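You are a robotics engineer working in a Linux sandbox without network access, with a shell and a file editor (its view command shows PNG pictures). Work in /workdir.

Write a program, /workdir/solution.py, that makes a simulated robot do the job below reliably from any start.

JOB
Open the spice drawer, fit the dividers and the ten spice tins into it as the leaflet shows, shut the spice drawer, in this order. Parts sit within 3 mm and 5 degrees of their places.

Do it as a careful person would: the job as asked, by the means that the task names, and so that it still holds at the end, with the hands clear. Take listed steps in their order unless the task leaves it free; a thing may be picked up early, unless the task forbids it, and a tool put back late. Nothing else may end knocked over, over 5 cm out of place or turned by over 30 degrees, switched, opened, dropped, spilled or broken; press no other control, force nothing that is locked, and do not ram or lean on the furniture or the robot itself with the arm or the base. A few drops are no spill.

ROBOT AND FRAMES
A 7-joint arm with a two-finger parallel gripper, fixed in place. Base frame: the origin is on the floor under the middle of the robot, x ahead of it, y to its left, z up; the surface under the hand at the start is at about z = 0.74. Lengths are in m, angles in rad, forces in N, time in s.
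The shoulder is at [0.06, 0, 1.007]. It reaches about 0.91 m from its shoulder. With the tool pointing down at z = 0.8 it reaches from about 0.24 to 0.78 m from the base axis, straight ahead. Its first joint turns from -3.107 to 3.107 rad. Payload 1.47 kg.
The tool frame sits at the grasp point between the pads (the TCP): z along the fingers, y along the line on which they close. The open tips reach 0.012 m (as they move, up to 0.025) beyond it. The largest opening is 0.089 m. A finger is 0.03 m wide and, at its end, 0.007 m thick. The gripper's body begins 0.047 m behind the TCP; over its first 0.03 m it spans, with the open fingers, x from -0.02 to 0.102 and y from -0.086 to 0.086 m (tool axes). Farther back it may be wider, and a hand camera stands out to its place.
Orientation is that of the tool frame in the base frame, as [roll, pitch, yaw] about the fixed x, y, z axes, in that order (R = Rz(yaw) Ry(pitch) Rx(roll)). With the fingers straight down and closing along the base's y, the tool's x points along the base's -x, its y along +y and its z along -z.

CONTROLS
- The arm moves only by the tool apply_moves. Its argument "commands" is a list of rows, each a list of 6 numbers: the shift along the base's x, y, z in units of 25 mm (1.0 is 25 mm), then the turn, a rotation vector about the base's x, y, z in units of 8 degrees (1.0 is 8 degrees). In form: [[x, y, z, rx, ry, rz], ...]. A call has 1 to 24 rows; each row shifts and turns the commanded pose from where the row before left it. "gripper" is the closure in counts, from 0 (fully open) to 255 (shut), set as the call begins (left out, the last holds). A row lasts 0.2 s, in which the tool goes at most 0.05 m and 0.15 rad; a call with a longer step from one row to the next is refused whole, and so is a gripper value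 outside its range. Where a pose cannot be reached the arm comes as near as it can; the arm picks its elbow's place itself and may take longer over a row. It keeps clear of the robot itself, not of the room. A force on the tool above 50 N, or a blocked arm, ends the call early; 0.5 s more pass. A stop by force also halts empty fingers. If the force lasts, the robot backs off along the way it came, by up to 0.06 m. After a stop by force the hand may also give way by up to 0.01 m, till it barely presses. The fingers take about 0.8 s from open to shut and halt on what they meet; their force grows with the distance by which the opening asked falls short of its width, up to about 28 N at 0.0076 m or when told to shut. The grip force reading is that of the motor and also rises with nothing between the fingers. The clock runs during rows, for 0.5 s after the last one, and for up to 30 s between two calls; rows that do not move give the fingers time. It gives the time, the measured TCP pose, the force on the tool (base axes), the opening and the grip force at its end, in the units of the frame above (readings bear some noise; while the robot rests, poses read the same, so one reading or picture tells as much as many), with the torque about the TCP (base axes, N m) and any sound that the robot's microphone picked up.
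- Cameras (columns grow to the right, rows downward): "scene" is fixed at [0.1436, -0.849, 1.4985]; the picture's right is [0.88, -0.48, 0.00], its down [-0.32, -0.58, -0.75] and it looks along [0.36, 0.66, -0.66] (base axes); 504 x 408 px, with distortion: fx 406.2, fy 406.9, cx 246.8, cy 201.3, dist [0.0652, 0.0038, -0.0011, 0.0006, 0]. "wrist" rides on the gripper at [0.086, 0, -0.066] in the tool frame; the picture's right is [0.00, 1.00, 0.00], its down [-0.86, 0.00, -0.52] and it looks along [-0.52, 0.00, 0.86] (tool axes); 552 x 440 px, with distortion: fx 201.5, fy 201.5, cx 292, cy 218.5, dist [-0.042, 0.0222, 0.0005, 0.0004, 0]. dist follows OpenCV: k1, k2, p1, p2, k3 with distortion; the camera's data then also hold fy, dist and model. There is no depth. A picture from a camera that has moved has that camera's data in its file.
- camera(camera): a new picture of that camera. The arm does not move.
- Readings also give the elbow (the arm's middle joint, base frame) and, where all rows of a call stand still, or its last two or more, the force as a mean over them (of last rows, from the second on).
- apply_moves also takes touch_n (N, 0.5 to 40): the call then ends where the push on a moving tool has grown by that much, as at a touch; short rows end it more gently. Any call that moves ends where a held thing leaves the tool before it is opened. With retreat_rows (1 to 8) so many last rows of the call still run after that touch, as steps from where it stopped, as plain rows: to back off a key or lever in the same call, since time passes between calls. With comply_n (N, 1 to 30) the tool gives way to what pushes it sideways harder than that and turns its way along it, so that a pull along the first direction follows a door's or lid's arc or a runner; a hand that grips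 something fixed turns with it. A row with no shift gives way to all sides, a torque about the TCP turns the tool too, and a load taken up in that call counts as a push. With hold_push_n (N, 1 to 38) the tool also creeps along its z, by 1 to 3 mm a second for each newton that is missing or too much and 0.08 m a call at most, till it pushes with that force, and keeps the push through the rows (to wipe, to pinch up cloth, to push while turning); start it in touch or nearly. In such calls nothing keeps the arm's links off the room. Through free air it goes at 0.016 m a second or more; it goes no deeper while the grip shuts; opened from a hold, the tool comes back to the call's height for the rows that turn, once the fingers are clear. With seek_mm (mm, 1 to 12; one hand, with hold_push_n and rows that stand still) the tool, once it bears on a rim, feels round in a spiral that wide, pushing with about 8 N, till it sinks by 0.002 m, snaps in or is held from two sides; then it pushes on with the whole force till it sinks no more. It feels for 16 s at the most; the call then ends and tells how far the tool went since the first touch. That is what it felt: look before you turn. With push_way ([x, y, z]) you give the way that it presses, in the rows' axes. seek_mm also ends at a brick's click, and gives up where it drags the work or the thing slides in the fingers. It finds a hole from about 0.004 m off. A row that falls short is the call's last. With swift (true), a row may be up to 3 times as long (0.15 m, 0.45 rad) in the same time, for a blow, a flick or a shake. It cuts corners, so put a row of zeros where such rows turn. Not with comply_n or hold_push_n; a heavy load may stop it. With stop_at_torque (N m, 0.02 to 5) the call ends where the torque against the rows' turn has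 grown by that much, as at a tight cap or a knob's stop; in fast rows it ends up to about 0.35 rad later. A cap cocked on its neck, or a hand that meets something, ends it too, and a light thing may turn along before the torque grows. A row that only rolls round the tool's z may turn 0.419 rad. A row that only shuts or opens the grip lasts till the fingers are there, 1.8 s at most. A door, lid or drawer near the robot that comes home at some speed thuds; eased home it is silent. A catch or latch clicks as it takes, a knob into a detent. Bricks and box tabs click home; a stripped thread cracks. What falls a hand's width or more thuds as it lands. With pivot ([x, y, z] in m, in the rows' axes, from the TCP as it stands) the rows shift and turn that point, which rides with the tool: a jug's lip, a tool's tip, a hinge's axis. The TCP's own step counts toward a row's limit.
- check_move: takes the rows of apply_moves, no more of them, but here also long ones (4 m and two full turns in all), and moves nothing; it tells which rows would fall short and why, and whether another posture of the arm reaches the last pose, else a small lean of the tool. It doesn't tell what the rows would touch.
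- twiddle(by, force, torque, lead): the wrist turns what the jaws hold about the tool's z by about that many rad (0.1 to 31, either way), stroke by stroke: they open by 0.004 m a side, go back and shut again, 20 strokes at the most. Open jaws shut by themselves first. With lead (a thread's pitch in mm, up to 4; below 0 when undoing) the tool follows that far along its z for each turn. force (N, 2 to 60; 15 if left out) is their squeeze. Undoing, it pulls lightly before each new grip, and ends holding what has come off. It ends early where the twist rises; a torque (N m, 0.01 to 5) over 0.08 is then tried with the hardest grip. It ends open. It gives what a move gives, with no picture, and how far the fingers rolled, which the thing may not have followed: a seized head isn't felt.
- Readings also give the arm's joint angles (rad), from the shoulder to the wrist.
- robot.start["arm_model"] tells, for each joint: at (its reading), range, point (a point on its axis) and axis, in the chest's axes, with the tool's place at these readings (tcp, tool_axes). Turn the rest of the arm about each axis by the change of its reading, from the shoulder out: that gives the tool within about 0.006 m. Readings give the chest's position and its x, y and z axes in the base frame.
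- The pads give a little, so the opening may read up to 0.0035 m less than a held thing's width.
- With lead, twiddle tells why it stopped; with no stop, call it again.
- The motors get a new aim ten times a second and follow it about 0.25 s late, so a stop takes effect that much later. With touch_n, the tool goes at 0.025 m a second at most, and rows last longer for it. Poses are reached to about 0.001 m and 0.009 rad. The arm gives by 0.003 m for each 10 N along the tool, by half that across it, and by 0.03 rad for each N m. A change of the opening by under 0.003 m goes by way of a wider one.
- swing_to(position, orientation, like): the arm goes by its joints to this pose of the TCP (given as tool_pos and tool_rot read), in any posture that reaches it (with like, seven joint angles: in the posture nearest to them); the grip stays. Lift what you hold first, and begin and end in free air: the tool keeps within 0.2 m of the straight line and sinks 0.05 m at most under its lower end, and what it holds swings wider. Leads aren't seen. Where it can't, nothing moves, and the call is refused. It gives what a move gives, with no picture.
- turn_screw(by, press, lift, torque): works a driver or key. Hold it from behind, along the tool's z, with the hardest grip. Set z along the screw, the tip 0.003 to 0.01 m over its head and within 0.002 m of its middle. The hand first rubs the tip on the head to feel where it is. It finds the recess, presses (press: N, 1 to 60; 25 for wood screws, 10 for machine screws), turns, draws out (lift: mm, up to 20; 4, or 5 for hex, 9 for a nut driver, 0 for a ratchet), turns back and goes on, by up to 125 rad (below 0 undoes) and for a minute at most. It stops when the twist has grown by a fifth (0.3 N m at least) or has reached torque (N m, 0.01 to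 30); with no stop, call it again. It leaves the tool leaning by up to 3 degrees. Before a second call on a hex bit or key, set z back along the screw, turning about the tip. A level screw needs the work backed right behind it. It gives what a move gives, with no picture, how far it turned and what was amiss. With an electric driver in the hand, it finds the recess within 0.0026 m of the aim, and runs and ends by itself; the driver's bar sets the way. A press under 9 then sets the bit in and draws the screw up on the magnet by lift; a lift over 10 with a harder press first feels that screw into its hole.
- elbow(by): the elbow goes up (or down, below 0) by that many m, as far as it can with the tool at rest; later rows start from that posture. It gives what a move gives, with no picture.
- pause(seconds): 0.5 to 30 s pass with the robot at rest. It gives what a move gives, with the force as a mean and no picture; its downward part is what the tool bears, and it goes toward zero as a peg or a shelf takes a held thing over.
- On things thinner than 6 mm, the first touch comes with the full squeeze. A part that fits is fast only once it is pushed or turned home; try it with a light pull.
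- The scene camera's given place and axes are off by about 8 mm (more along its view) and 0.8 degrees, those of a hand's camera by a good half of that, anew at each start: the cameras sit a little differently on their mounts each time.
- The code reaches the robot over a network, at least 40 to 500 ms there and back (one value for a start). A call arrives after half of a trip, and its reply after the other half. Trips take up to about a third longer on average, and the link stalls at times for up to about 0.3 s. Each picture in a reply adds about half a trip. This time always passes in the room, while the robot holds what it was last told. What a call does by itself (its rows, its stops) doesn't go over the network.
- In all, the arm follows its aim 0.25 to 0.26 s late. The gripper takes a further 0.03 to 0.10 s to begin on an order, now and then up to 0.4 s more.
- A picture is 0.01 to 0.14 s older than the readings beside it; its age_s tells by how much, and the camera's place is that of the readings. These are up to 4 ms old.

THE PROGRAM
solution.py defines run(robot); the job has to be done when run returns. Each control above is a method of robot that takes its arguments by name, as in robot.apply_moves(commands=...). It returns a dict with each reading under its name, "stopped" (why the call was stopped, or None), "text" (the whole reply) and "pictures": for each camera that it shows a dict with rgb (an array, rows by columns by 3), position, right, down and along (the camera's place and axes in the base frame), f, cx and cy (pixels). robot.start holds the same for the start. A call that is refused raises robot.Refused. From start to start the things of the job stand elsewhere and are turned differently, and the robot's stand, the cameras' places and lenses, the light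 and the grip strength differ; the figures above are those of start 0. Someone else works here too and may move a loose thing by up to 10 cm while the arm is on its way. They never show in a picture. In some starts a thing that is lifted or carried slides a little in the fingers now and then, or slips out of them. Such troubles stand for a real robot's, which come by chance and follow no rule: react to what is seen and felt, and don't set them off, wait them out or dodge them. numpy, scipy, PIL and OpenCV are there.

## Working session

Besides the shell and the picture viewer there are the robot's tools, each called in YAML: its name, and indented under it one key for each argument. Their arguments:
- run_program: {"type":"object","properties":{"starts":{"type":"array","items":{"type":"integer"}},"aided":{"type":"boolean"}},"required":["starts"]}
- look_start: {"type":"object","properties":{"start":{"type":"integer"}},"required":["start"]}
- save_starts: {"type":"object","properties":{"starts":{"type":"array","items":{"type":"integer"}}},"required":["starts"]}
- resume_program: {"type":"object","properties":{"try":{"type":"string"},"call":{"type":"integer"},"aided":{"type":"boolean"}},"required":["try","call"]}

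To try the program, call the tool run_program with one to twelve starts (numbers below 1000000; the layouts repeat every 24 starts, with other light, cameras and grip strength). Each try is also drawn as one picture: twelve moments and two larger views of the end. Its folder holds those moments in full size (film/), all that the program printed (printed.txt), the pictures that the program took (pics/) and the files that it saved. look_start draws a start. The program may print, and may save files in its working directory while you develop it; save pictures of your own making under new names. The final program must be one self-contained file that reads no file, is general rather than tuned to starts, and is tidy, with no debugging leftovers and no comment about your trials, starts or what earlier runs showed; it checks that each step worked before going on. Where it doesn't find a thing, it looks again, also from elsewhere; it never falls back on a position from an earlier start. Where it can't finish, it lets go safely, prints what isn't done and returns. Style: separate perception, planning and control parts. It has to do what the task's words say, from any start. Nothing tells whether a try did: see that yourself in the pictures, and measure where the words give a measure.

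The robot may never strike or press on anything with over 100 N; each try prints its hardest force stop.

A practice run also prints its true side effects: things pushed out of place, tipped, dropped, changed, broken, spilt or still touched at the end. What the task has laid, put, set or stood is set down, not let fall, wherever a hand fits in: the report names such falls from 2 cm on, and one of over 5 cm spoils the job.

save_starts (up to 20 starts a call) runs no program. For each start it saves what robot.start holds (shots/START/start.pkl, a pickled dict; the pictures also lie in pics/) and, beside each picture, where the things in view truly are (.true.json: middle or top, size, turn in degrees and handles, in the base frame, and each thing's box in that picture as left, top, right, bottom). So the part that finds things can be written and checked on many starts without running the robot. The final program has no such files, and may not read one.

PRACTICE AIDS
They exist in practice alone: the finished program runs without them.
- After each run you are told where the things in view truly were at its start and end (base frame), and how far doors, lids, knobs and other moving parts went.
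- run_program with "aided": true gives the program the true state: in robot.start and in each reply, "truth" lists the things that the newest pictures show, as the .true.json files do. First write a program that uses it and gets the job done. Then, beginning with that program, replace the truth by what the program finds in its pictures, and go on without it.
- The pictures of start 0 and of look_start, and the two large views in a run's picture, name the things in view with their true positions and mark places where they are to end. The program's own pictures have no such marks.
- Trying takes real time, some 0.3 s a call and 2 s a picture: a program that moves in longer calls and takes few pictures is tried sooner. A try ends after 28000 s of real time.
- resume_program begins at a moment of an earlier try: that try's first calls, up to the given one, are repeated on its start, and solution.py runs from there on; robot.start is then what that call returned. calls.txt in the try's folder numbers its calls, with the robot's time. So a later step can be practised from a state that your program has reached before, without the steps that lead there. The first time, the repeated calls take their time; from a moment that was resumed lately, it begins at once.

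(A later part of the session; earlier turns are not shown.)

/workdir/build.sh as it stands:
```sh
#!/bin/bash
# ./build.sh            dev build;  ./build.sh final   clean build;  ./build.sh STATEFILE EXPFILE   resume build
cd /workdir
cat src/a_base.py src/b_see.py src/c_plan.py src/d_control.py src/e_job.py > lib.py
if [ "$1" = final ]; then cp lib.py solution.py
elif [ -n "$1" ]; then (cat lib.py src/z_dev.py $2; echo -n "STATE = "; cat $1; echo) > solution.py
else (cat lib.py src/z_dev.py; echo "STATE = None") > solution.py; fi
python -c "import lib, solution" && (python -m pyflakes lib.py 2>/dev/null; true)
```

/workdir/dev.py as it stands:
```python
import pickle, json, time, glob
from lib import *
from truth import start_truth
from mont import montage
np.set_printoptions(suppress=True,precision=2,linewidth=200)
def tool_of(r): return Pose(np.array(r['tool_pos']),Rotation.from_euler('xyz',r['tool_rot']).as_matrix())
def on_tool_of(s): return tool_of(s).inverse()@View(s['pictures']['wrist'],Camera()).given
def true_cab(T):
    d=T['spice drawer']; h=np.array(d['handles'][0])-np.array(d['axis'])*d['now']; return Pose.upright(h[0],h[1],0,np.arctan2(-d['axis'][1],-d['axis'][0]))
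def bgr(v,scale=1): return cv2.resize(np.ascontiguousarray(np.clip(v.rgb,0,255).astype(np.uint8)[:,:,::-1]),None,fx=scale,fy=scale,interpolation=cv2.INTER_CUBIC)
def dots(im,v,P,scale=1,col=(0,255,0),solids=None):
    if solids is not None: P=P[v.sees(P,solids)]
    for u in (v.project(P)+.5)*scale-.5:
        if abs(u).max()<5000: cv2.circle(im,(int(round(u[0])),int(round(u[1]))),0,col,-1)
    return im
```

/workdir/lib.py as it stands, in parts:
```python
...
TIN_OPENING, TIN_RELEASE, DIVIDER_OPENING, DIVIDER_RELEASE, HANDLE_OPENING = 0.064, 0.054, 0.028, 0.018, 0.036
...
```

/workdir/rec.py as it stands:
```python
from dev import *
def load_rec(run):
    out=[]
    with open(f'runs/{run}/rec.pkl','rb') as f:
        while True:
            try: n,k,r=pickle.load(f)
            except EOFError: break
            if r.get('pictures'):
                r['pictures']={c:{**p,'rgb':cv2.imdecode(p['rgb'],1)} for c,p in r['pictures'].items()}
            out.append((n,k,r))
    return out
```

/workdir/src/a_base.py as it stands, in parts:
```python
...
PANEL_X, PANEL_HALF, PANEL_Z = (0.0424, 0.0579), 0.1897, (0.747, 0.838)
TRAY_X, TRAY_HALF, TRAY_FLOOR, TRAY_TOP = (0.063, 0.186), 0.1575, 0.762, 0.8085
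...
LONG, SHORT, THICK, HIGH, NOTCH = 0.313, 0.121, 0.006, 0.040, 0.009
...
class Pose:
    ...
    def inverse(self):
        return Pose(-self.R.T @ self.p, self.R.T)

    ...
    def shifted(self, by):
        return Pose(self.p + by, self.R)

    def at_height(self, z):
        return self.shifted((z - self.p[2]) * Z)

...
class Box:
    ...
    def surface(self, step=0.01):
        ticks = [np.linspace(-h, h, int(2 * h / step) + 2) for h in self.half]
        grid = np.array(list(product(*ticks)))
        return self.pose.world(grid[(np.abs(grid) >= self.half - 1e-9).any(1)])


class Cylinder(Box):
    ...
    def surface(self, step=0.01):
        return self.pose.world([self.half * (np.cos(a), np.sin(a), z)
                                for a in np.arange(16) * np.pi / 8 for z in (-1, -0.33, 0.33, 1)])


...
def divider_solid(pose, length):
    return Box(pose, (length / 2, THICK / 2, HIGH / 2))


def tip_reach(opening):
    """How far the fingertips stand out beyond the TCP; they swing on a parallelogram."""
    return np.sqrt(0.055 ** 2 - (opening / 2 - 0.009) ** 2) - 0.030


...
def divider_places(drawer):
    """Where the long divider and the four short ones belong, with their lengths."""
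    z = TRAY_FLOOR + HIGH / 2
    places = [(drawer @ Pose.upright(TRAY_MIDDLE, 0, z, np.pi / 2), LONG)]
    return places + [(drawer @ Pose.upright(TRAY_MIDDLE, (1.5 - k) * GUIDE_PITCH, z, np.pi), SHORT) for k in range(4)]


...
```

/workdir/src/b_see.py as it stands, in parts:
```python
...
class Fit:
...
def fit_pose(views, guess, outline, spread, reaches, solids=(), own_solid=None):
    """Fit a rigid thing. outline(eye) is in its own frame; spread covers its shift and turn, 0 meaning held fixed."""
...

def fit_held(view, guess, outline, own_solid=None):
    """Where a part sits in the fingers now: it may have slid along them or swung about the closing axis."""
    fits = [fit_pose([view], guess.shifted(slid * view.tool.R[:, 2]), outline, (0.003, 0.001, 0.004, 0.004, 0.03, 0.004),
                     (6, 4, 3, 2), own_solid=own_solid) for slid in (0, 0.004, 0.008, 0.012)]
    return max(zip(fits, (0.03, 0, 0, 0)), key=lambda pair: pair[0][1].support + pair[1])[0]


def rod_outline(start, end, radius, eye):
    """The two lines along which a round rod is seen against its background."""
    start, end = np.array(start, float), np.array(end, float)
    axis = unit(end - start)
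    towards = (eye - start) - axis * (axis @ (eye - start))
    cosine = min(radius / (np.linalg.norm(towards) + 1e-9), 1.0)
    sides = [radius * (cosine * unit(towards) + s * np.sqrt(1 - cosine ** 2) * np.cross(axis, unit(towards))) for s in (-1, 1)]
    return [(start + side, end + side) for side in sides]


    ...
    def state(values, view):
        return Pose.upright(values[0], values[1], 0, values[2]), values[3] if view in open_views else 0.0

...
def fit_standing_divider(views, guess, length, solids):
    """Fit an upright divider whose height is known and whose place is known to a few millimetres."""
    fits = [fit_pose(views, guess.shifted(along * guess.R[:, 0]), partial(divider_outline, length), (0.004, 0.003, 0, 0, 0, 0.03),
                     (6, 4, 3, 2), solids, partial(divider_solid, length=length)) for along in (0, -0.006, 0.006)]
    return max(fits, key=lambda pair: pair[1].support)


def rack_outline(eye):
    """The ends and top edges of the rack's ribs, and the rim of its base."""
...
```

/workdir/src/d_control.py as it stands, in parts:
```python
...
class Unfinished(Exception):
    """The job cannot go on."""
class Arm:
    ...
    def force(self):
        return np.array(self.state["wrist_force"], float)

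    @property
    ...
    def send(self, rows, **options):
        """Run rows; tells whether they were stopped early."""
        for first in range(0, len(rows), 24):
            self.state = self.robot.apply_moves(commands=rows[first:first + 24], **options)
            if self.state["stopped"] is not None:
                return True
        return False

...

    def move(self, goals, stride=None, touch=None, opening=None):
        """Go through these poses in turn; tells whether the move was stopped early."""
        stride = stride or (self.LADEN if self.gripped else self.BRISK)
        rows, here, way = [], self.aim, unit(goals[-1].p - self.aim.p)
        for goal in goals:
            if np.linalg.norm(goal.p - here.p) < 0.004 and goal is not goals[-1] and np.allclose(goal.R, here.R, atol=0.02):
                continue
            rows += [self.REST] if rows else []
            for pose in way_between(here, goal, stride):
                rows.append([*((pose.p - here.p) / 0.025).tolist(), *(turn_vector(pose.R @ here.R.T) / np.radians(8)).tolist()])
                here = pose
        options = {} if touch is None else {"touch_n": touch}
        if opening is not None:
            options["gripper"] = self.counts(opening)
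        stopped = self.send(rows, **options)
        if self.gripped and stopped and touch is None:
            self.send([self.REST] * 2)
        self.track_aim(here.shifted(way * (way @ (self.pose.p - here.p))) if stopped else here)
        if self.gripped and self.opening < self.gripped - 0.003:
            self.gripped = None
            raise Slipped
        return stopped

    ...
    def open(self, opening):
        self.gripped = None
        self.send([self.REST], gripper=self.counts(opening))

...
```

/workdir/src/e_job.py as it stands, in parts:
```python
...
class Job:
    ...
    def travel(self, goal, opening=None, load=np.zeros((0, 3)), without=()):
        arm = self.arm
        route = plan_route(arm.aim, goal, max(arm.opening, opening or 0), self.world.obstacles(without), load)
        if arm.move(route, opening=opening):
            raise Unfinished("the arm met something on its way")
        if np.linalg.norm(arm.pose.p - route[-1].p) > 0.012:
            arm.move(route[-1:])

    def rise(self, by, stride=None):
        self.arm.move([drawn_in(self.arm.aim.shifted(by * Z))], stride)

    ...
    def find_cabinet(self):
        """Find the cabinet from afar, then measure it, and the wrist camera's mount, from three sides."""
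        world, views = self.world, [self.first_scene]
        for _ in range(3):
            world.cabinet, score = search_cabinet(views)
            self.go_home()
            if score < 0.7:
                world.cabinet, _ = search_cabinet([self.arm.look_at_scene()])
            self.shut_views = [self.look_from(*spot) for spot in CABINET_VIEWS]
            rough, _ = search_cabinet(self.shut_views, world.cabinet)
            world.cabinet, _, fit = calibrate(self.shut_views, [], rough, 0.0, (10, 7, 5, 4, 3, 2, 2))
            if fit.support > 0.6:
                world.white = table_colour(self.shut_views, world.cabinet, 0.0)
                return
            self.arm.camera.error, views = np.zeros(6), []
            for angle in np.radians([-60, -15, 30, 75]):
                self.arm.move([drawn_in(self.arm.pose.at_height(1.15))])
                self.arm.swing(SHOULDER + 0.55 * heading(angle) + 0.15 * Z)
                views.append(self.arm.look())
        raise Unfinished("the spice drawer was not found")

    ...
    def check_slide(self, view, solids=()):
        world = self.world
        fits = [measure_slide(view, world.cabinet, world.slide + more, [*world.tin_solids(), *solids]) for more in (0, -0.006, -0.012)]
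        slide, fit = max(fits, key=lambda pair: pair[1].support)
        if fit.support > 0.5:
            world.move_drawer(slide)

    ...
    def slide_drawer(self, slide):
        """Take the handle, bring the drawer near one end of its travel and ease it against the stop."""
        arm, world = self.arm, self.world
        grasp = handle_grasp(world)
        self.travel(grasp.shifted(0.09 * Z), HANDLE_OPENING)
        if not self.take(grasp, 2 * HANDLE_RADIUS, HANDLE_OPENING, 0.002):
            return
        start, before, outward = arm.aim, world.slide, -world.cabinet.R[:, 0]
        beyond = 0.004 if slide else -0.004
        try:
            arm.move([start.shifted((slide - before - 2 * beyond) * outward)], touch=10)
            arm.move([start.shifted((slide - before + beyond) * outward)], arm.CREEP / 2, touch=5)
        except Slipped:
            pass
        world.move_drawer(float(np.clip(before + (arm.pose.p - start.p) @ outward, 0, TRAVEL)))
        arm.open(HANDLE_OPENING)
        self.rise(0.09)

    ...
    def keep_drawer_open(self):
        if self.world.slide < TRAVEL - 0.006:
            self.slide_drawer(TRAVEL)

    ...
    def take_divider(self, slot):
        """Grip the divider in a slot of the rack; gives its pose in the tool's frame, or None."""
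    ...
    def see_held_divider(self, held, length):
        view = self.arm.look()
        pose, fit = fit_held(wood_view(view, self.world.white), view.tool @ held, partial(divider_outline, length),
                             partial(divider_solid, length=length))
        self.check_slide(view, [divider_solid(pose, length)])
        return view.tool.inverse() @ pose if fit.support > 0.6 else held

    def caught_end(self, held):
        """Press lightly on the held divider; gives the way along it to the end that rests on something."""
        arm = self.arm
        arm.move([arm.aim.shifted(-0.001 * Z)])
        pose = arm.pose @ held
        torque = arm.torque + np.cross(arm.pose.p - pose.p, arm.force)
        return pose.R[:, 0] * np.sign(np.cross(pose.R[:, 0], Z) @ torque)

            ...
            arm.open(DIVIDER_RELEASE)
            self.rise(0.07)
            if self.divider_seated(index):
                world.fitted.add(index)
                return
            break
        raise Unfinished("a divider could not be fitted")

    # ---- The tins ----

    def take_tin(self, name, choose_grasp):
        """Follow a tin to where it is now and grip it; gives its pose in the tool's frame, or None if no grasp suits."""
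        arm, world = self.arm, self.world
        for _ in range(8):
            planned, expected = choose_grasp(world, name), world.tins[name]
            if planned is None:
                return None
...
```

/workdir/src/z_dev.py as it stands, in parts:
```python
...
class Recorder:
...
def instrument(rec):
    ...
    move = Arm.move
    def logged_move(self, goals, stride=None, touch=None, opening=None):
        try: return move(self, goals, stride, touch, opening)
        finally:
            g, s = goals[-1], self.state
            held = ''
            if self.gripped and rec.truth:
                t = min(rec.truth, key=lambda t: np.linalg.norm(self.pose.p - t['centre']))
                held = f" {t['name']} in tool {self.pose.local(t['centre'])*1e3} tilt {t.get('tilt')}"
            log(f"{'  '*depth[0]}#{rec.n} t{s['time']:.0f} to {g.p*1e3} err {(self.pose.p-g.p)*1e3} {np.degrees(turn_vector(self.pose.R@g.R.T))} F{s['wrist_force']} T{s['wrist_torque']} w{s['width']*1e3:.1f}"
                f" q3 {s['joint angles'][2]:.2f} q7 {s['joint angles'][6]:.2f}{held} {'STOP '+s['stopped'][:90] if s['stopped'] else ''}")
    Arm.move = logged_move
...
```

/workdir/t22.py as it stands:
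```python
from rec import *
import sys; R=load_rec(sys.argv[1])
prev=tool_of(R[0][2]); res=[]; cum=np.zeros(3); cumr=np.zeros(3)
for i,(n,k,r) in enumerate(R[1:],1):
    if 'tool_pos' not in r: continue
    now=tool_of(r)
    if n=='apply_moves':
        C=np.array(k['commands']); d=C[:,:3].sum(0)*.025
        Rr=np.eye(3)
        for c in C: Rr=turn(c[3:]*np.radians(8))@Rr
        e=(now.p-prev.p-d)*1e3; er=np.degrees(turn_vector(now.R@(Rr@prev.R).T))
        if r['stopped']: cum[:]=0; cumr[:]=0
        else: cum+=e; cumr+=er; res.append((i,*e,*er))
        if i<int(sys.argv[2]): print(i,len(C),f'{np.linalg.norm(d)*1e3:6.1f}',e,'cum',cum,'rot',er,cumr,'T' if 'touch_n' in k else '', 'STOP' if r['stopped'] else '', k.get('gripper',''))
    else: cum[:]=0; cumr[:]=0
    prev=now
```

```bash
cd /workdir && cut -c1-230 runs/009_start46/dev.txt | sed -n 300,400p; python - <<'E'
from rec import *
R=load_rec('009_start46')
for i in (22,26,77,78): print(i,R[i][0],R[i][1],{k:v for k,v in R[i][2].items() if k not in('truth','pictures')},'\n')
E
```

```text
          = measure_slide 172.41 sup 0.96 n 267 true [0.1717] (0.1s)
          = measure_slide 164.27 sup 0.30 n 270 true [0.1717] (0.1s)
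          = measure_slide 164.20 sup 0.30 n 270 true [0.1717] (0.1s)
      < see_held_divider P[30.3 -0.1 26.6]y180.0
      #161 t257 to [478.4 112.3 859.7] err [-0.1 -1.8 -0.5] [-0.   0.3  0.1] F[-0.7, 0.3, -0.6] T[0.0, 0.0, 0.04] w6.3 q3 -0.48 q7 0.22 short divider in tool [30.4 -0.4 28.4] tilt 1 
      #162 t260 to [478.4 112.3 851.7] err [0.4 0.1 3. ] [-0.   0.2  0.1] F[0.3, 0.4, 0.3] T[0.02, -0.01, 0.02] w6.3 q3 -0.48 q7 0.21 short divider in tool [30.9 -0.5 29. ] tilt 1 STOP stopped in row 10: the force on the tool chan
      > caught_end P[30.3 -0.1 26.6]y180.0 #162
        #163 t261 to [478.5 112.1 853.7] err [0.5 0.7 0.7] [-0.   0.2  0.1] F[1.3, -1.2, 1.4] T[-0.06, 0.04, -0.02] w6.3 q3 -0.48 q7 0.22 short divider in tool [30.7 -0.1 28.7] tilt 1 
      < caught_end .
      #164 t261 to [478.6 112.2 859.1] err [-1.   0.5 -1.1] [-0.   0.3  0.2] F[0.2, 0.3, -0.3] T[0.03, 0.0, 0.01] w6.3 q3 -0.48 q7 0.22 short divider in tool [30.1 -0.1 28.3] tilt 1 
      #165 t262 to [479.3 112.3 859.7] err [-0.4  0.9 -0.4] [-0.   0.2  0.1] F[0.1, 0.6, 0.4] T[0.03, 0.0, 0.0] w6.3 q3 -0.48 q7 0.22 short divider in tool [30.8  0.3 28.6] tilt 1 
      #166 t264 to [479.3 112.3 851.7] err [0.8 1.3 5.5] [-0.   0.3  0.2] F[-1.4, 1.0, -0.1] T[0.03, 0.04, -0.01] w6.3 q3 -0.48 q7 0.22 short divider in tool [30.6 -0.2 28.4] tilt 2 STOP stopped in row 5: the force on the tool cha
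      > caught_end P[30.3 -0.1 26.6]y180.0 #166
        #167 t265 to [479.5 112.8 856.2] err [0.5 0.8 1. ] [-0.   0.2  0.1] F[0.4, -0.3, -0.6] T[0.02, 0.05, 0.01] w6.3 q3 -0.48 q7 0.22 short divider in tool [30.7 -0.3 28.4] tilt 1 
      < caught_end .
      #168 t265 to [479.6 113.  859.5] err [0.5 0.4 0. ] [-0.   0.1  0.1] F[0.0, 1.3, -0.5] T[0.0, 0.05, -0.04] w6.3 q3 -0.48 q7 0.22 short divider in tool [30.6  0.5 28.8] tilt 1 
      #169 t266 to [480.2 112.3 859.7] err [ 0.2  0.1 -0.3] [-0.   0.2  0.1] F[-0.9, -0.4, -0.6] T[-0.01, 0.0, 0.01] w6.3 q3 -0.48 q7 0.22 short divider in tool [30.3 -0.5 28.7] tilt 1 
      #170 t268 to [480.2 112.3 851.7] err [ 1.  -0.4  6.4] [-0.   0.2 -0.2] F[-0.1, 0.6, -0.8] T[-0.01, -0.02, 0.0] w6.3 q3 -0.48 q7 0.22 short divider in tool [30.5 -0.1 28.4] tilt 1 STOP stopped in row 5: the force on the tool 
      > caught_end P[30.3 -0.1 26.6]y180.0 #170
        #171 t268 to [480.4 112.2 857.1] err [0.3 0.5 0.1] [-0.   0.  -0.3] F[0.0, -0.5, 1.1] T[-0.01, -0.03, -0.04] w6.3 q3 -0.48 q7 0.23 short divider in tool [30.9 -0.4 28.6] tilt 1 
      < caught_end .
      #172 t269 to [480.5 112.3 860.1] err [ 0.2  0.3 -0.8] [ 0.1  0.2 -0.2] F[-0.2, 0.7, 0.2] T[-0.02, 0.06, 0.0] w6.3 q3 -0.48 q7 0.22 short divider in tool [31.  -0.4 28.6] tilt 1 
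      #173 t270 to [481.1 112.3 859.7] err [-0.5  0.2 -0.6] [ 0.1  0.2 -0.3] F[-0.4, -0.3, 0.0] T[-0.03, -0.01, 0.0] w6.3 q3 -0.48 q7 0.23 short divider in tool [30.1 -0.5 28.4] tilt 1 
      #174 t272 to [481.1 112.3 851.7] err [-0.4  0.5  5.2] [ 0.1  0.2 -0.3] F[-0.6, -0.3, -0.2] T[0.0, 0.02, 0.01] w6.3 q3 -0.48 q7 0.22 short divider in tool [30.  -0.2 28.2] tilt 1 STOP stopped in row 5: the force on the tool c
      > caught_end P[30.3 -0.1 26.6]y180.0 #174
        #175 t272 to [481.  112.4 855.9] err [-0.1  0.1 -0.1] [ 0.1 -0.1  0.2] F[-0.6, -0.2, -0.5] T[0.02, 0.01, -0.02] w6.3 q3 -0.48 q7 0.21 short divider in tool [30.6 -0.3 28.3] tilt 1 
      < caught_end .
      #176 t273 to [481.  112.4 859.1] err [-0.  -0.2  0.3] [ 0.2 -0.2  0.3] F[-0.1, 0.4, -0.9] T[0.01, 0.0, -0.03] w6.3 q3 -0.48 q7 0.22 short divider in tool [30.4  0.5 27.9] tilt 1 
      #177 t274 to [480.2 112.3 859.7] err [ 0.6 -0.3  0.7] [ 0.2 -0.2  0.2] F[0.0, -0.2, -0.1] T[0.01, -0.01, 0.02] w6.3 q3 -0.48 q7 0.22 short divider in tool [30.6  0.3 27.9] tilt 1 
      #178 t277 to [480.2 112.3 851.7] err [-0.7  0.2  0.8] [ 0.2 -0.2  0.2] F[0.4, 0.4, -0.4] T[0.0, 0.01, 0.01] w6.3 q3 -0.47 q7 0.21 short divider in tool [31.  -0.2 28. ] tilt 1 
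      #179 t281 to [480.2 112.3 804.2] err [0.2 0.3 6.3] [ 0.  -0.5  0. ] F[0.7, -0.4, 0.2] T[0.0, -0.05, -0.01] w6.3 q3 -0.45 q7 0.16 short divider in tool [30.9 -0.3 28.2] tilt 0 STOP stopped in row 16: the force on the tool cha
      #180 t282 to [480.2 112.3 804.2] err [0.2 0.2 6.3] [-0.2 -0.5  0. ] F[1.5, 0.3, 0.5] T[0.02, -0.16, -0.02] w6.3 q3 -0.45 q7 0.17 short divider in tool [30.9  0.5 28.2] tilt 0 STOP stopped in row 3: the force on the tool chan
    < insert_divider True
    #182 t284 to [480.2 112.3 880.5] err [-2.1 -0.6 -0.1] [-0.  -0.1  0. ] F[0.5, 0.1, -0.8] T[0.01, -0.01, 0.0] w18.1 q3 -0.46 q7 0.25 
    > divider_seated 2 #182
      = fit_standing_divider moved [2.7 0.  0. ] 0.1 sup 0.97 err[-5.5  0.4  0. ] (0.1s)
    < divider_seated True
  > fit_divider 3 #183
    > take_divider 1 #183
      #184 t287 to [445.3 403.7 856.7] err [-2.2  2.   0.6] [-0.   0.2  0.1] F[0.4, 0.4, -0.3] T[0.0, -0.01, 0.0] w28.1 q3 -0.23 q7 0.79 
      > spot_rack . P[478.8 443.7   0. ]y-3.5 #185
        = locate_rack P[478.7 443.3   0. ]y-3.4 0.71 (0.7s)
      < spot_rack True
      = fit_standing_divider moved [-0.   0.3  0. ] 0.1 sup 0.95 err[ 0.2 -0.3  0. ] (0.1s)
      > take P[445.2 403.5 796.7]y-3.3 0.0060 0.0280 #185
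        #186 t289 to [445.2 403.5 826.7] err [ 1.1  1.9 -0.6] [-0.1  0.2 -0. ] F[-0.2, 0.0, 0.7] T[0.01, 0.0, 0.01] w28.1 q3 -0.21 q7 0.78 
        #187 t291 to [445.2 403.5 796.7] err [ 1.1  1.2 -0.1] [-0.   0.2 -0. ] F[-0.4, -0.1, 0.9] T[0.0, 0.02, 0.0] w28.1 q3 -0.20 q7 0.77 
        #188 t292 to [445.2 403.5 796.7] err [ 1.6 -0.4 -0.8] [-0.   0.2 -0. ] F[0.5, 0.3, 0.6] T[0.01, 0.0, -0.01] w28.1 q3 -0.20 q7 0.77 
        #189 t292 to [445.2 403.5 796.7] err [ 0.7 -0.6 -0.9] [-0.   0.2 -0. ] F[0.3, 0.5, 0.7] T[0.02, 0.02, 0.0] w28.1 q3 -0.20 q7 0.77 
      < take True
    < take_divider P[30.3 -0.5 27.7]y-180.0
    #191 t295 to [445.4 403.3 821.5] err [-1.  -1.9 -1.4] [-0.1  0.2 -0. ] F[-0.1, 0.5, -0.1] T[0.04, -0.01, 0.05] w6.0 q3 -0.21 q7 0.78 short divider in tool [30.7 -0.5 28. ] tilt 0 
    > insert_divider 3 P[30.3 -0.5 27.7]y-180.0 #191
      #192 t299 to [478.2  47.6 893.8] err [-0.7  0.7  0.1] [-0.2 -0.2 -0.2] F[0.3, 0.0, -0.3] T[-0.01, 0.02, 0.04] w6.0 q3 -0.48 q7 0.15 short divider in tool [30.5  0.2 27.9] tilt 0 
      > see_held_divider P[30.3 -0.5 27.7]y-180.0 0.1210 #192
        = fit_held moved [-0.1  0.4  1.6] [-0.   0.9  0. ] sup 1.00 err[0.4 0.  2.1] (0.1s)
        > check_slide . [<<run_path>.Box object at 0x7fd22760cd10>] #193
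          = measure_slide 170.47 sup 0.89 n 277 true [0.1697] (0.1s)
          = measure_slide 170.47 sup 0.89 n 276 true [0.1697] (0.1s)
          = measure_slide 162.41 sup 0.42 n 275 true [0.1697] (0.1s)
      < see_held_divider P[30.4 -0.1 26.1]y180.0
      #194 t301 to [480.4  48.1 859.2] err [-0.5 -0.2  0.8] [ 0.1 -0.4 -0.2] F[0.5, 0.0, -0.5] T[0.01, -0.02, 0.01] w6.0 q3 -0.48 q7 0.10 short divider in tool [30.4 -0.1 27.6] tilt 1 
      #195 t304 to [480.4  48.1 851.2] err [ 0.7 -1.2 -0.1] [-0.   0.1 -0.2] F[0.2, -0.7, -0.6] T[-0.02, 0.03, -0.01] w6.0 q3 -0.48 q7 0.09 short divider in tool [30.5 -0.1 27.5] tilt 1 
      #196 t308 to [480.4  48.1 803.7] err [ 1.3 -0.5  6.1] [ 0.  -0.5 -0.2] F[1.9, 1.3, 0.3] T[0.04, -0.05, 0.0] w6.0 q3 -0.54 q7 0.02 short divider in tool [30.6 -0.4 27.5] tilt 0 STOP stopped in row 16: the force on the tool ch
      #197 t309 to [480.4  48.1 803.7] err [ 1.7 -0.4  6.3] [-0.2 -0.3 -0.2] F[0.1, 0.3, 1.4] T[0.03, -0.15, -0.02] w6.0 q3 -0.54 q7 0.02 short divider in tool [30.3 -0.4 27.6] tilt 0 STOP stopped in row 3: the force on the tool c
    < insert_divider True
    #199 t311 to [481.1  47.9 880.1] err [ 0.2 -2.2 -1.4] [ 0.2  0.3 -0.1] F[0.2, 0.5, -0.4] T[0.0, 0.02, 0.01] w17.9 q3 -0.55 q7 0.11 
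    > divider_seated 3 #199
      = fit_standing_divider moved [3.4 0.3 0. ] -0.1 sup 0.93 err[-5. -0.  0.] (0.1s)
    < divider_seated False
> withdraw  #200
  #201 t313 to [ 481.3   45.7 1030. ] err [-2.   0.   0.4] [0. 0. 0.] F[0.4, 0.1, -0.8] T[-0.03, 0.04, 0.0] w17.9 q3 -0.48 q7 0.18 
22 apply_moves {'commands': [[0.0, 0.0, 0.0, 0.0, 0.0, 0.0]], 'gripper': 255} {'stopped': None, 'text': "time: 49.3\ntool_pos: [0.3806, -0.0516, 0.7987]\ntool_rot: [-3.142, 0.001, -0.161]\nwrist_force: [0.4, -0.2, 0.3]\nmean force: [-0.01, -0.03, -0.05]\nwrist_torque: [0.01, 0.01, 0.0]\nwidth: 0.0455\ngripper_force: 28.3\njoint angles: [0.117, -0.143, -0.291, 2.759, -0.084, 0.522, 0.061]\nelbow: [0.0683, -0.0163, 1.3026]\njoints allow a turn about the tool's z of: [3.142, -3.84]\nchest position: [0.0001, -0.0, 1.0069]\nchest axes: [[1.0, 0.0, 0.0], [0.0, 1.0, 0.0], [0.0, 0.0, 1.0]]", 'time': 49.3, 'tool_pos': [0.3806, -0.0516, 0.7987], 'tool_rot': [-3.142, 0.001, -0.161], 'wrist_force': [0.4, -0.2, 0.3], 'mean force': [-0.01, -0.03, -0.05], 'wrist_torque': [0.01, 0.01, 0.0], 'width': 0.0455, 'gripper_force': 28.3, 'joint angles': [0.117, -0.143, -0.291, 2.759, -0.084, 0.522, 0.061], 'elbow': [0.0683, -0.0163, 1.3026], "joints allow a turn about the tool's z of": [3.142, -3.84], 'chest position': [0.0001, -0.0, 1.0069], 'chest axes': [[1.0, 0.0, 0.0], [0.0, 1.0, 0.0], [0.0, 0.0, 1.0]]} 

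26 apply_moves {'commands': [[0.0, 0.0, 0.0, 0.0, 0.0, 0.0]], 'gripper': 100} {'stopped': None, 'text': "time: 55.5\ntool_pos: [0.3769, -0.1299, 0.7987]\ntool_rot: [3.138, 0.004, -0.388]\nwrist_force: [-0.1, 0.2, -0.1]\nmean force: [-0.13, 0.24, 0.2]\nwrist_torque: [-0.02, -0.02, -0.03]\nwidth: 0.0539\ngripper_force: 0.0\njoint angles: [-0.003, -0.087, -0.393, 2.697, -0.072, 0.531, 0.052]\nelbow: [0.082, -0.0187, 1.3025]\njoints allow a turn about the tool's z of: [2.967, -3.142]\nchest position: [0.0001, -0.0, 1.0069]\nchest axes: [[1.0, 0.0, 0.0], [0.0, 1.0, 0.0], [0.0, 0.0, 1.0]]", 'time': 55.5, 'tool_pos': [0.3769, -0.1299, 0.7987], 'tool_rot': [3.138, 0.004, -0.388], 'wrist_force': [-0.1, 0.2, -0.1], 'mean force': [-0.13, 0.24, 0.2], 'wrist_torque': [-0.02, -0.02, -0.03], 'width': 0.0539, 'gripper_force': 0.0, 'joint angles': [-0.003, -0.087, -0.393, 2.697, -0.072, 0.531, 0.052], 'elbow': [0.082, -0.0187, 1.3025], "joints allow a turn about the tool's z of": [2.967, -3.142], 'chest position': [0.0001, -0.0, 1.0069], 'chest axes': [[1.0, 0.0, 0.0], [0.0, 1.0, 0.0], [0.0, 0.0, 1.0]]} 

77 apply_moves {'commands': [[-0.00024297317229304838, 4.516643850371871e-05, -0.02910448834171575, -0.0002546613413377078, -2.110700662578161e-05, 0.00020600331882818479], [-0.00024297317229748927, 4.51664385031636e-05, -0.02910448834171575, -0.00025466201431369103, -2.109969107310932e-05, 0.0002060032451423957], [-0.00024297317229304838, 4.516643850371871e-05, -0.02910448834171575, -0.0002546626802488003, -2.1092374208902354e-05, 0.00020600317119720324], [-0.00024297317229304838, 4.516643850371871e-05, -0.02910448834171575, -0.0002546633461836225, -2.1085057347334555e-05, 0.00020600309698846344], [-0.00024297317229748927, 4.51664385031636e-05, -0.02910448834171575, -0.00025466401211805926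, -2.107774048841113e-05, 0.00020600302251617324], [-0.00024297317229304838, 4.516643850371871e-05, -0.02910448834171575, -0.0002546646780522726, -2.107042363210193e-05, 0.00020600294778510704], [-0.00024297317229748927, 4.51664385031636e-05, -0.02910448834171575, -0.0002546653439860779, -2.106310677846898e-05, 0.00020600287278889917], [-0.00024297317229304838, 4.516643850371871e-05, -0.02910448834171575, -0.0002546660099196136, -2.1055789927471058e-05, 0.00020600279753391673], [-0.00024297317229304838, 4.516643850371871e-05, -0.02910448834171575, -0.0002546666758527706, -2.1048473079154907e-05, 0.00020600272201538647], [-0.00024297317229748927, 4.51664385031636e-05, -0.02910448834171575, -0.0002546673417856456, -2.104115623353436e-05, 0.00020600264623330704], [-0.00024297317229304838, 4.516643850371871e-05, -0.02910448834171575, -0.00025466800771821425, -2.1033839390569147e-05, 0.00020600257019245187]], 'touch_n': 1.8} {'stopped': "stopped in row 7: the force on the tool changed by as much as was asked; the commanded pose now lies on the row's line, as far along as the tool got", 'text': "time: 142.5\ntool_pos: [0.5054, 0.0823, 0.8579]\ntool_rot: [-3.138, -0.004, -1.572]\nwrist_force: [-0.4, -0.4, 0.0]\nwrist_torque: [0.06, 0.01, 0.02]\nwidth: 0.0061\ngripper_force: 27.4\njoint angles: [1.077, 0.157, -0.904, 2.262, 0.168, 0.787, 1.632]\nelbow: [0.1332, 0.0502, 1.2881]\njoints allow a turn about the tool's z of: [1.92, -4.712]\nchest position: [0.0001, -0.0, 1.0069]\nchest axes: [[1.0, 0.0, 0.0], [0.0, 1.0, 0.0], [0.0, 0.0, 1.0]]\nstopped in row 7: the force on the tool changed by as much as was asked; the commanded pose now lies on the row's line, as far along as the tool got", 'time': 142.5, 'tool_pos': [0.5054, 0.0823, 0.8579], 'tool_rot': [-3.138, -0.004, -1.572], 'wrist_force':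 [-0.4, -0.4, 0.0], 'wrist_torque': [0.06, 0.01, 0.02], 'width': 0.0061, 'gripper_force': 27.4, 'joint angles': [1.077, 0.157, -0.904, 2.262, 0.168, 0.787, 1.632], 'elbow': [0.1332, 0.0502, 1.2881], "joints allow a turn about the tool's z of": [1.92, -4.712], 'chest position': [0.0001, -0.0, 1.0069], 'chest axes': [[1.0, 0.0, 0.0], [0.0, 1.0, 0.0], [0.0, 0.0, 1.0]], 'stopped in row 7': "the force on the tool changed by as much as was asked; the commanded pose now lies on the row's line, as far along as the tool got"} 

78 apply_moves {'commands': [[0.0, 0.0, -0.040000000000000036, 6.954289452417374e-12, 1.7127437302226418e-12, 2.5176013896833924e-16]]} {'stopped': None, 'text': "time: 143.3\ntool_pos: [0.5056, 0.0823, 0.8579]\ntool_rot: [3.14, -0.005, -1.573]\nwrist_force: [-0.1, 0.1, 1.6]\nwrist_torque: [0.38, -0.01, -0.01]\nwidth: 0.0061\ngripper_force: 26.7\njoint angles: [1.073, 0.161, -0.901, 2.257, 0.171, 0.794, 1.628]\nelbow: [0.1359, 0.0505, 1.2911]\njoints allow a turn about the tool's z of: [1.92, -4.712]\nchest position: [0.0001, -0.0, 1.0069]\nchest axes: [[1.0, 0.0, 0.0], [0.0, 1.0, 0.0], [0.0, 0.0, 1.0]]", 'time': 143.3, 'tool_pos': [0.5056, 0.0823, 0.8579], 'tool_rot': [3.14, -0.005, -1.573], 'wrist_force': [-0.1, 0.1, 1.6], 'wrist_torque': [0.38, -0.01, -0.01], 'width': 0.0061, 'gripper_force': 26.7, 'joint angles': [1.073, 0.161, -0.901, 2.257, 0.171, 0.794, 1.628], 'elbow': [0.1359, 0.0505, 1.2911], "joints allow a turn about the tool's z of": [1.92, -4.712], 'chest position': [0.0001, -0.0, 1.0069], 'chest axes': [[1.0, 0.0, 0.0], [0.0, 1.0, 0.0], [0.0, 0.0, 1.0]]} 
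```

```bash
cd /workdir && python t22.py 009_start46 72 | cut -c1-150
```

```text
1 1    0.0 [ 0.1 -0.1  0. ] cum [ 0.1 -0.1  0. ] rot [-0.  0. -0.] [-0.  0. -0.]   
3 18  255.0 [-1.  -2.  -0.9] cum [-1.  -2.  -0.9] rot [-0.11  0.02 -0.  ] [-0.11  0.02 -0.  ]   0
5 14  143.7 [1.34 2.63 0.93] cum [0.34 0.63 0.04] rot [-0.02 -0.01  0.01] [-0.14  0.01  0.01]   0
7 16  142.3 [ 0.5  -2.31 -0.81] cum [ 0.84 -1.67 -0.78] rot [-0.22  0.27  0.01] [-0.35  0.28  0.02]   0
9 5  129.7 [ 0.36 -0.67  1.73] cum [ 1.2  -2.35  0.95] rot [-0.01  0.01  0.1 ] [-0.36  0.29  0.12]   0
11 14  354.5 [-1.52 -0.31 -0.75] cum [-0.32 -2.66  0.2 ] rot [ 0.24 -0.1  -0.  ] [-0.13  0.18  0.12]   0
13 9  321.1 [ 2.37 -1.69 -0.3 ] cum [ 2.05 -4.35 -0.1 ] rot [-0.17  0.27  0.05] [-0.3   0.45  0.17]   0
15 9  120.9 [-4.62  3.01  1.42] cum [-2.57 -1.33  1.32] rot [-0.22  0.06 -0.26] [-0.52  0.52 -0.1 ]   0
17 16  354.1 [ 0.54 -1.69 -0.79] cum [-2.03 -3.03  0.53] rot [0.05 0.39 0.02] [-0.46  0.9  -0.08]   72
19 1   29.8 [ 0.43  0.14 -0.03] cum [-1.6  -2.89  0.49] rot [-0.03 -0.07 -0.02] [-0.49  0.84 -0.1 ]   72
20 1   29.9 [ 1.64  0.4  -0.61] cum [ 0.04 -2.49 -0.12] rot [-0.01  0.02 -0.01] [-0.5   0.86 -0.11] T  
21 1    1.1 [-0.22  0.67 -0.16] cum [-0.18 -1.82 -0.28] rot [-0.03 -0.09 -0.01] [-0.52  0.76 -0.12]   
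22 1    0.0 [0.  0.  0.2] cum [-0.18 -1.82 -0.08] rot [ 0.07 -0.01 -0.  ] [-0.45  0.75 -0.12]   255
23 7   81.3 [ 0.23 -1.29 -0.18] cum [ 0.05 -3.11 -0.26] rot [ 0.14 -0.3   0.26] [-0.31  0.45  0.14]   
24 1   19.9 [ 0.45 -0.55  0.96] cum [ 0.5  -3.66  0.7 ] rot [ 0.02 -0.04  0.03] [-0.29  0.41  0.16] T  
25 5    9.2 [-1.1   0.6   3.61] cum [0. 0. 0.] rot [0. 0. 0.] [0. 0. 0.] T STOP 
26 1    0.0 [0.1 0.1 0. ] cum [0.1 0.1 0. ] rot [-0.25  0.47 -0.06] [-0.25  0.47 -0.06]   100
27 2   60.0 [-0.4 -0.2 -1.3] cum [-0.3 -0.1 -1.3] rot [-0.02 -0.36 -0.  ] [-0.28  0.11 -0.06]   
28 11  224.8 [ 1.28 -0.65 -0.38] cum [ 0.98 -0.75 -1.68] rot [-0.09  0.28 -0.12] [-0.36  0.4  -0.18]   0
30 9  321.1 [0.15 0.76 1.04] cum [ 1.13  0.01 -0.64] rot [-0.02 -0.17  0.02] [-0.38  0.23 -0.15]   0
32 9  121.5 [-1.33 -0.66  0.93] cum [-0.2  -0.64  0.29] rot [0.   0.35 0.01] [-0.38  0.58 -0.14]   0
34 24  337.5 [-0.28  2.47 -0.9 ] cum [-0.48  1.82 -0.61] rot [0.28 0.39 0.05] [-0.11  0.97 -0.09]   152
35 6  108.8 [ 4.02 -1.21 -0.59] cum [ 3.54  0.61 -1.2 ] rot [-0.08 -0.14 -0.06] [-0.18  0.83 -0.15]   152
36 2   59.6 [-0.62 -1.08 -1.38] cum [ 2.92 -0.46 -2.58] rot [ 0.01 -0.   -0.12] [-0.17  0.83 -0.27]   152
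37 1   29.4 [-3.05  0.41  0.11] cum [-0.13 -0.05 -2.47] rot [0.01 0.11 0.15] [-0.16  0.94 -0.12] T  
38 1    1.7 [0.05 0.75 0.37] cum [-0.07  0.7  -2.1 ] rot [-0.05  0.01 -0.06] [-0.21  0.94 -0.17]   
39 1    0.0 [0.8 0.  0.8] cum [ 0.73  0.7  -1.3 ] rot [ 0.06 -0.17  0.06] [-0.15  0.77 -0.12]   255
40 5  167.0 [58.7  -0.19 -0.2 ] cum [0. 0. 0.] rot [-0.23 -0.34  0.  ] [0. 0. 0.] T STOP 
41 24   23.9 [16.79 -0.04  0.3 ] cum [0. 0. 0.] rot [-0.17  0.11 -0.  ] [0. 0. 0.] T STOP 
42 1    0.0 [0.1 0.4 0.2] cum [0.1 0.4 0.2] rot [ 0.46  0.23 -0.  ] [ 0.46  0.23 -0.  ]   152
43 2   90.0 [-2.8 -2.   1.9] cum [-2.7 -1.6  2.1] rot [-0. -0. -0.] [ 0.46  0.23 -0.  ]   
44 1    3.6 [ 1.    0.74 -0.31] cum [-1.7  -0.86  1.79] rot [-0.03 -0.07 -0.  ] [ 0.43  0.16 -0.  ]   152
45 2   60.0 [-0.52  2.28 -1.77] cum [-2.22  1.42  0.02] rot [-0.04 -0.07 -0.06] [ 0.39  0.09 -0.06]   152
46 1    2.0 [ 0.65 -0.39 -0.11] cum [-1.58  1.03 -0.09] rot [0.13 0.04 0.05] [ 0.51  0.14 -0.01]   
47 1   29.8 [ 3.04  0.34 -0.16] cum [ 1.46  1.37 -0.25] rot [-0.09 -0.01 -0.  ] [ 0.42  0.12 -0.01] T  
48 1    2.7 [ 0.18 -0.2   0.78] cum [1.64 1.17 0.53] rot [ 0.12 -0.01 -0.  ] [ 0.55  0.12 -0.01]   
49 1    0.0 [-0.7  0.  -0.6] cum [ 0.94  1.17 -0.07] rot [0.   0.06 0.11] [0.55 0.18 0.1 ]   255
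50 2   51.6 [-1.11  0.01  0.2 ] cum [-0.17  1.18  0.13] rot [-0.34 -0.29 -0.11] [ 0.2  -0.11 -0.01] T  
51 13   12.0 [ 5.4  -0.12 -0.1 ] cum [0. 0. 0.] rot [0.11 0.11 0.11] [0. 0. 0.] T STOP 
52 1    0.0 [ 0.3  0.1 -0.7] cum [ 0.3  0.1 -0.7] rot [0. 0. 0.] [0. 0. 0.]   152
53 2   90.0 [ 0.  -0.2 -4.4] cum [ 0.3 -0.1 -5.1] rot [ 0.    0.17 -0.11] [ 0.    0.17 -0.11]   
54 9  122.1 [-2.22 -1.1   5.9 ] cum [-1.92 -1.2   0.8 ] rot [0.26 0.09 0.11] [0.26 0.26 0.  ]   0
56 14   39.2 [ 0.22  2.77 -1.7 ] cum [-1.7   1.57 -0.9 ] rot [-0.17  0.2  -0.11] [ 0.09  0.46 -0.11]   0
58 16   36.2 [ 0.99 -1.56  0.79] cum [-0.71  0.   -0.11] rot [-0.17 -0.18  0.1 ] [-0.08  0.28 -0.01]   0
60 14  427.1 [ 0.99 -1.6  -0.72] cum [ 0.28 -1.6  -0.83] rot [0.03 0.32 0.06] [-0.05  0.61  0.05]   175
62 1    1.8 [-0.18  0.79  0.48] cum [ 0.1  -0.81 -0.35] rot [ 0.12 -0.1  -0.14] [ 0.07  0.51 -0.09]   175
64 1   30.0 [-1.04 -2.41 -1.57] cum [-0.94 -3.22 -1.92] rot [-0.09  0.13  0.01] [-0.02  0.63 -0.08]   175
65 1    1.7 [1.   1.84 0.9 ] cum [ 0.07 -1.38 -1.01] rot [ 0.12 -0.11 -0.  ] [ 0.1   0.53 -0.09]   
66 1   30.1 [-2.62  0.78  1.28] cum [-2.55 -0.59  0.26] rot [ 0.02  0.   -0.  ] [ 0.12  0.53 -0.09] T  
67 1    1.7 [ 1.34  0.2  -0.62] cum [-1.21 -0.39 -0.36] rot [ 0.02  0.   -0.  ] [ 0.14  0.54 -0.09]   
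68 1    0.0 [-0.1 -0.1  0. ] cum [-1.31 -0.49 -0.36] rot [-0.11  0.01  0.  ] [ 0.03  0.54 -0.09]   255
69 3   25.0 [0.7 0.6 0.7] cum [-0.61  0.11  0.34] rot [ 0.11 -0.01 -0.  ] [ 0.14  0.54 -0.09]   
70 19  454.6 [-0.05 -1.89 -0.78] cum [-0.65 -1.78 -0.44] rot [0.12 0.17 0.13] [0.27 0.7  0.04]   
```

```bash
cd /workdir && python - <<'E'
import re
p='src/d_control.py'; s=open(p).read()
s=s.replace('''        return np.array(self.state["wrist_force"], float)
''','''        return np.array(self.state.get("mean force", self.state["wrist_force"]), float)
''')
s=s.replace('''    def move(self, goals, stride=None, touch=None, opening=None):
        """Go through these poses in turn; tells whether the move was stopped early."""''','''    def move(self, goals, stride=None, touch=None, opening=None, dwell=0):
        """Go through these poses in turn, then rest for some rows; tells whether the move was stopped early."""''')
s=s.replace("stopped = self.send(rows, **options)","stopped = self.send(rows + [self.REST] * dwell, **options)")
open(p,'w').write(s)

p='src/b_see.py'; s=open(p).read()
a=s.index('def fit_held('); b=s.index('def rod_outline')
s=s[:a]+'''def fit_held(view, guess, outline, own_solid=None, edge_on=False):
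    """Where a part sits in the fingers now: it may have slid along them or swung about the closing axis.

    A part that is seen edge on shows neither, and is fitted only sideways and lengthwise.
    """
    spread = (0.003, 0.001, 0, 0, 0, 0.004) if edge_on else (0.003, 0.001, 0.004, 0.004, 0.03, 0.004)
    fits = [fit_pose([view], guess.shifted(slid * view.tool.R[:, 2]), outline, spread, (6, 4, 3, 2), own_solid=own_solid)
            for slid in ((0,) if edge_on else (0, 0.004, 0.008, 0.012))]
    return best_of(fits)


def best_of(fits):
    """Of several (value, fit) pairs the first, unless another is clearly better."""
    return max(fits, key=lambda pair: pair[1].support + 0.05 * (pair is fits[0]))


'''+s[b:]
s=s.replace('''    return max(fits, key=lambda pair: pair[1].support)


def rack_outline''','''    return best_of(fits)


def rack_outline''')
open(p,'w').write(s)

p='src/e_job.py'; s=open(p).read()
s=s.replace("slide, fit = max(fits, key=lambda pair: pair[1].support)","slide, fit = best_of(fits)")
s=s.replace('''            arm.move([start.shifted((slide - before - 2 * beyond) * outward)], touch=10)
''','''            for _ in range(3):
                if not arm.move([start.shifted((slide - before - 2 * beyond) * outward)], touch=12):
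                    break
''')
s=s.replace('''                             partial(divider_solid, length=length))
        self.check_slide''','''                             partial(divider_solid, length=length), edge_on=length == SHORT)
        self.check_slide''')
a=s.index('    def caught_end('); b=s.index('    # ---- The tins ----')
s=s[:a]+'''    def ease_in(self, held):
        """Work the held divider down past the tray's rim, giving way wherever it catches; tells whether it is through."""
        arm, step = self.arm, -0.0007 * Z
        for _ in range(28):
            arm.move([arm.aim.shifted(step)], dwell=2)
            pose = arm.pose @ held
            foot, along = pose.world(-HIGH / 2 * Z), pose.R[:, 0]
            if foot[2] < TRAY_TOP - 0.008:
                return True
            tipping = np.cross(along, Z) @ (arm.torque + np.cross(arm.pose.p - foot, arm.force))
            caught = np.sign(tipping) if abs(tipping) > 0.06 else 0
            load = max(abs(tipping) / 0.12, arm.force[2] / 3)
            step = 0.0002 * np.clip(arm.force, -5, 5) * (1, 1, 0) - 0.0005 * caught * along - 0.0015 * np.clip(1.5 - load, -0.5, 1) * Z
        return False

    def insert_divider(self, index, held):
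        """Bring the held divider into its guides and down to the tray's floor; tells whether it got there."""
        arm, world = self.arm, self.world
        length = divider_places(world.drawer)[index][1]

        def tool_for(foot):
            return divider_places(world.drawer)[index][0].at_height(foot + HIGH / 2) @ held.inverse()

        for _ in range(3):
            self.travel(tool_for(PANEL_Z[1] + 0.012), load=divider_solid(held, length).surface())
            held = self.see_held_divider(held, length)
            arm.move([tool_for(TRAY_TOP + 0.011)], touch=3)
            arm.move([tool_for(TRAY_TOP - 0.009)], 0.0009, touch=1.8)
            if self.ease_in(held):
                for _ in range(3):
                    arm.move([arm.aim.at_height(tool_for(TRAY_FLOOR - 0.004).p[2])], 0.003, touch=7)
                    if arm.pose.p[2] < tool_for(TRAY_FLOOR + 0.012).p[2]:
                        return True
            arm.move([arm.aim.at_height(tool_for(TRAY_TOP + 0.012).p[2])], arm.SLOW)
        return False

    def press_home(self):
        """Let go of a divider and press it down with the shut fingertips; tells whether its top is then at its height."""
        arm, top = self.arm, TRAY_FLOOR + HIGH
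        arm.open(DIVIDER_RELEASE)
        arm.move([arm.aim.at_height(top + tip_reach(0) + 0.015)])
        arm.open(0)
        arm.move([arm.aim.at_height(top + tip_reach(0) - 0.006)], 0.003, touch=8)
        miss = arm.pose.p[2] - tip_reach(0) - top
        self.rise(0.04)
        return abs(miss) < 0.0025

    def fit_divider(self, index):
        arm, world = self.arm, self.world
        for _ in range(8):
            self.keep_drawer_open()
            slot = max(world.racked)
            held = self.take_divider(slot)
            if held is None:
                continue
            del world.racked[slot]
            try:
                self.rise(0.025, arm.SLOW)
                if not self.insert_divider(index, held):
                    break
            except Slipped:
                break
            if self.press_home():
                world.fitted.add(index)
                return
            break
        raise Unfinished("a divider could not be fitted")

'''+s[b:]
open(p,'w').write(s)

p='src/z_dev.py'; s=open(p).read()
s=s.replace("def logged_move(self, goals, stride=None, touch=None, opening=None):\n        try: return move(self, goals, stride, touch, opening)","def logged_move(self, goals, *a, **k):\n        try: return move(self, goals, *a, **k)")
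s=s.replace("F{s['wrist_force']}","F{s.get('mean force', s['wrist_force'])}")
s=s.replace("s['stopped'][:90]","s['stopped'][11:50]")
open(p,'w').write(s)
E
./build.sh && echo ok
```

```text
ok
```

run_program:
  starts: [22,46]
  aided: true

```text
start 22: the program ran to its end; ended at 168 s after 84 calls; force stops 0; side effects: none; picture: runs/010_start22/film.png
truly, at the start (base frame, m): spice drawer middle [0.648, 0.08, 0.781], slid to 0.0 (shut 0.0, open 0.175); long divider middle [0.484, 0.528, 0.768], turned -4.0 degrees; short divider middle [0.482, 0.486, 0.768], turned -4.0 degrees; short divider middle [0.479, 0.444, 0.768], turned -4.0 degrees; short divider middle [0.476, 0.402, 0.768], turned -4.0 degrees; short divider middle [0.474, 0.36, 0.768], turned -4.0 degrees; paprika tin middle [0.542, -0.45, 0.77], turned 34.0 degrees; basil tin middle [0.682, -0.206, 0.77], turned 97.0 degrees; salt tin middle [0.409, -0.353, 0.77], turned 158.0 degrees; sumac tin middle [0.519, -0.151, 0.77], turned 132.0 degrees; curry tin middle [0.38, -0.052, 0.77], turned 116.0 degrees; poppy seed tin middle [0.541, -0.227, 0.77], turned 105.0 degrees; turmeric tin middle [0.321, -0.308, 0.77], turned 62.0 degrees; pepper tin middle [0.43, -0.261, 0.77], turned 68.0 degrees; mint tin middle [0.545, -0.33, 0.77], turned -120.0 degrees; cinnamon tin middle [0.393, -0.456, 0.77], turned -66.0 degrees
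truly, at the end (base frame, m): spice drawer middle [0.474, 0.08, 0.781], slid to 0.1738 (shut 0.0, open 0.175); long divider middle [0.507, 0.08, 0.782], turned -90.0 degrees; short divider middle [0.48, 0.485, 0.768], turned -4.0 degrees; short divider middle [0.479, 0.443, 0.768], turned -3.0 degrees; short divider middle [0.476, 0.401, 0.768], turned -3.0 degrees; short divider middle [0.474, 0.359, 0.768], turned -3.0 degrees; paprika tin middle [0.542, -0.45, 0.77], turned 34.0 degrees; basil tin middle [0.682, -0.206, 0.77], turned 97.0 degrees; salt tin middle [0.409, -0.353, 0.77], turned 158.0 degrees; curry tin middle [0.366, -0.121, 0.77], turned 104.0 degrees; turmeric tin middle [0.321, -0.308, 0.77], turned 62.0 degrees; mint tin middle [0.545, -0.33, 0.77], turned -120.0 degrees; cinnamon tin middle [0.393, -0.456, 0.77], turned -66.0 degrees; divider rack middle [0.479, 0.443, 0.75], turned -93.0 degrees; leaflet middle [0.818, 0.505, 0.873], turned -95.0 degrees
truly, parts that move: spice drawer slides from 0 (shut) to 175 (open) mm: 0 at the start, 0 to 175 on the way, 173.8 at the end
Done: look over the table
Done: clear the drawer's way
Done: open the drawer
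Stopped, as a divider could not be fitted. Not done: fit the dividers; fit the tins; shut the drawer; put the rack back
calls 84

start 46: the program ran to its end; ended at 129 s after 76 calls; force stops 0; side effects: none; picture: runs/010_start46/film.png
truly, at the start (base frame, m): spice drawer middle [0.648, 0.08, 0.781], slid to 0.0 (shut 0.0, open 0.175); long divider middle [0.484, 0.528, 0.768], turned -4.0 degrees; short divider middle [0.482, 0.486, 0.768], turned -4.0 degrees; short divider middle [0.479, 0.444, 0.768], turned -4.0 degrees; short divider middle [0.476, 0.402, 0.768], turned -4.0 degrees; short divider middle [0.474, 0.36, 0.768], turned -4.0 degrees; paprika tin middle [0.542, -0.45, 0.77], turned 34.0 degrees; basil tin middle [0.682, -0.206, 0.77], turned 97.0 degrees; salt tin middle [0.409, -0.353, 0.77], turned 158.0 degrees; sumac tin middle [0.519, -0.151, 0.77], turned 132.0 degrees; curry tin middle [0.38, -0.052, 0.77], turned 116.0 degrees; poppy seed tin middle [0.541, -0.227, 0.77], turned 105.0 degrees; turmeric tin middle [0.321, -0.308, 0.77], turned 62.0 degrees; pepper tin middle [0.43, -0.261, 0.77], turned 68.0 degrees; mint tin middle [0.545, -0.33, 0.77], turned -120.0 degrees; cinnamon tin middle [0.393, -0.456, 0.77], turned -66.0 degrees
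truly, at the end (base frame, m): spice drawer middle [0.477, 0.08, 0.781], slid to 0.1706 (shut 0.0, open 0.175); long divider middle [0.484, 0.528, 0.768], turned -4.0 degrees; short divider middle [0.482, 0.486, 0.768], turned -4.0 degrees; short divider middle [0.479, 0.444, 0.768], turned -4.0 degrees; short divider middle [0.476, 0.402, 0.768], turned -4.0 degrees; short divider middle [0.474, 0.36, 0.768], turned -4.0 degrees; paprika tin middle [0.542, -0.45, 0.77], turned 34.0 degrees; salt tin middle [0.409, -0.353, 0.77], turned 158.0 degrees; pepper tin middle [0.43, -0.261, 0.77], turned 68.0 degrees; cinnamon tin middle [0.393, -0.456, 0.77], turned -66.0 degrees; divider rack middle [0.479, 0.444, 0.75], turned -94.0 degrees
truly, parts that move: spice drawer slides from 0 (shut) to 175 (open) mm: 0 at the start, 0 to 170.7 on the way, 170.6 at the end
Done: look over the table
Done: clear the drawer's way
Done: open the drawer
Stopped, as a divider could not be fitted. Not done: fit the dividers; fit the tins; shut the drawer; put the rack back
calls 76
```

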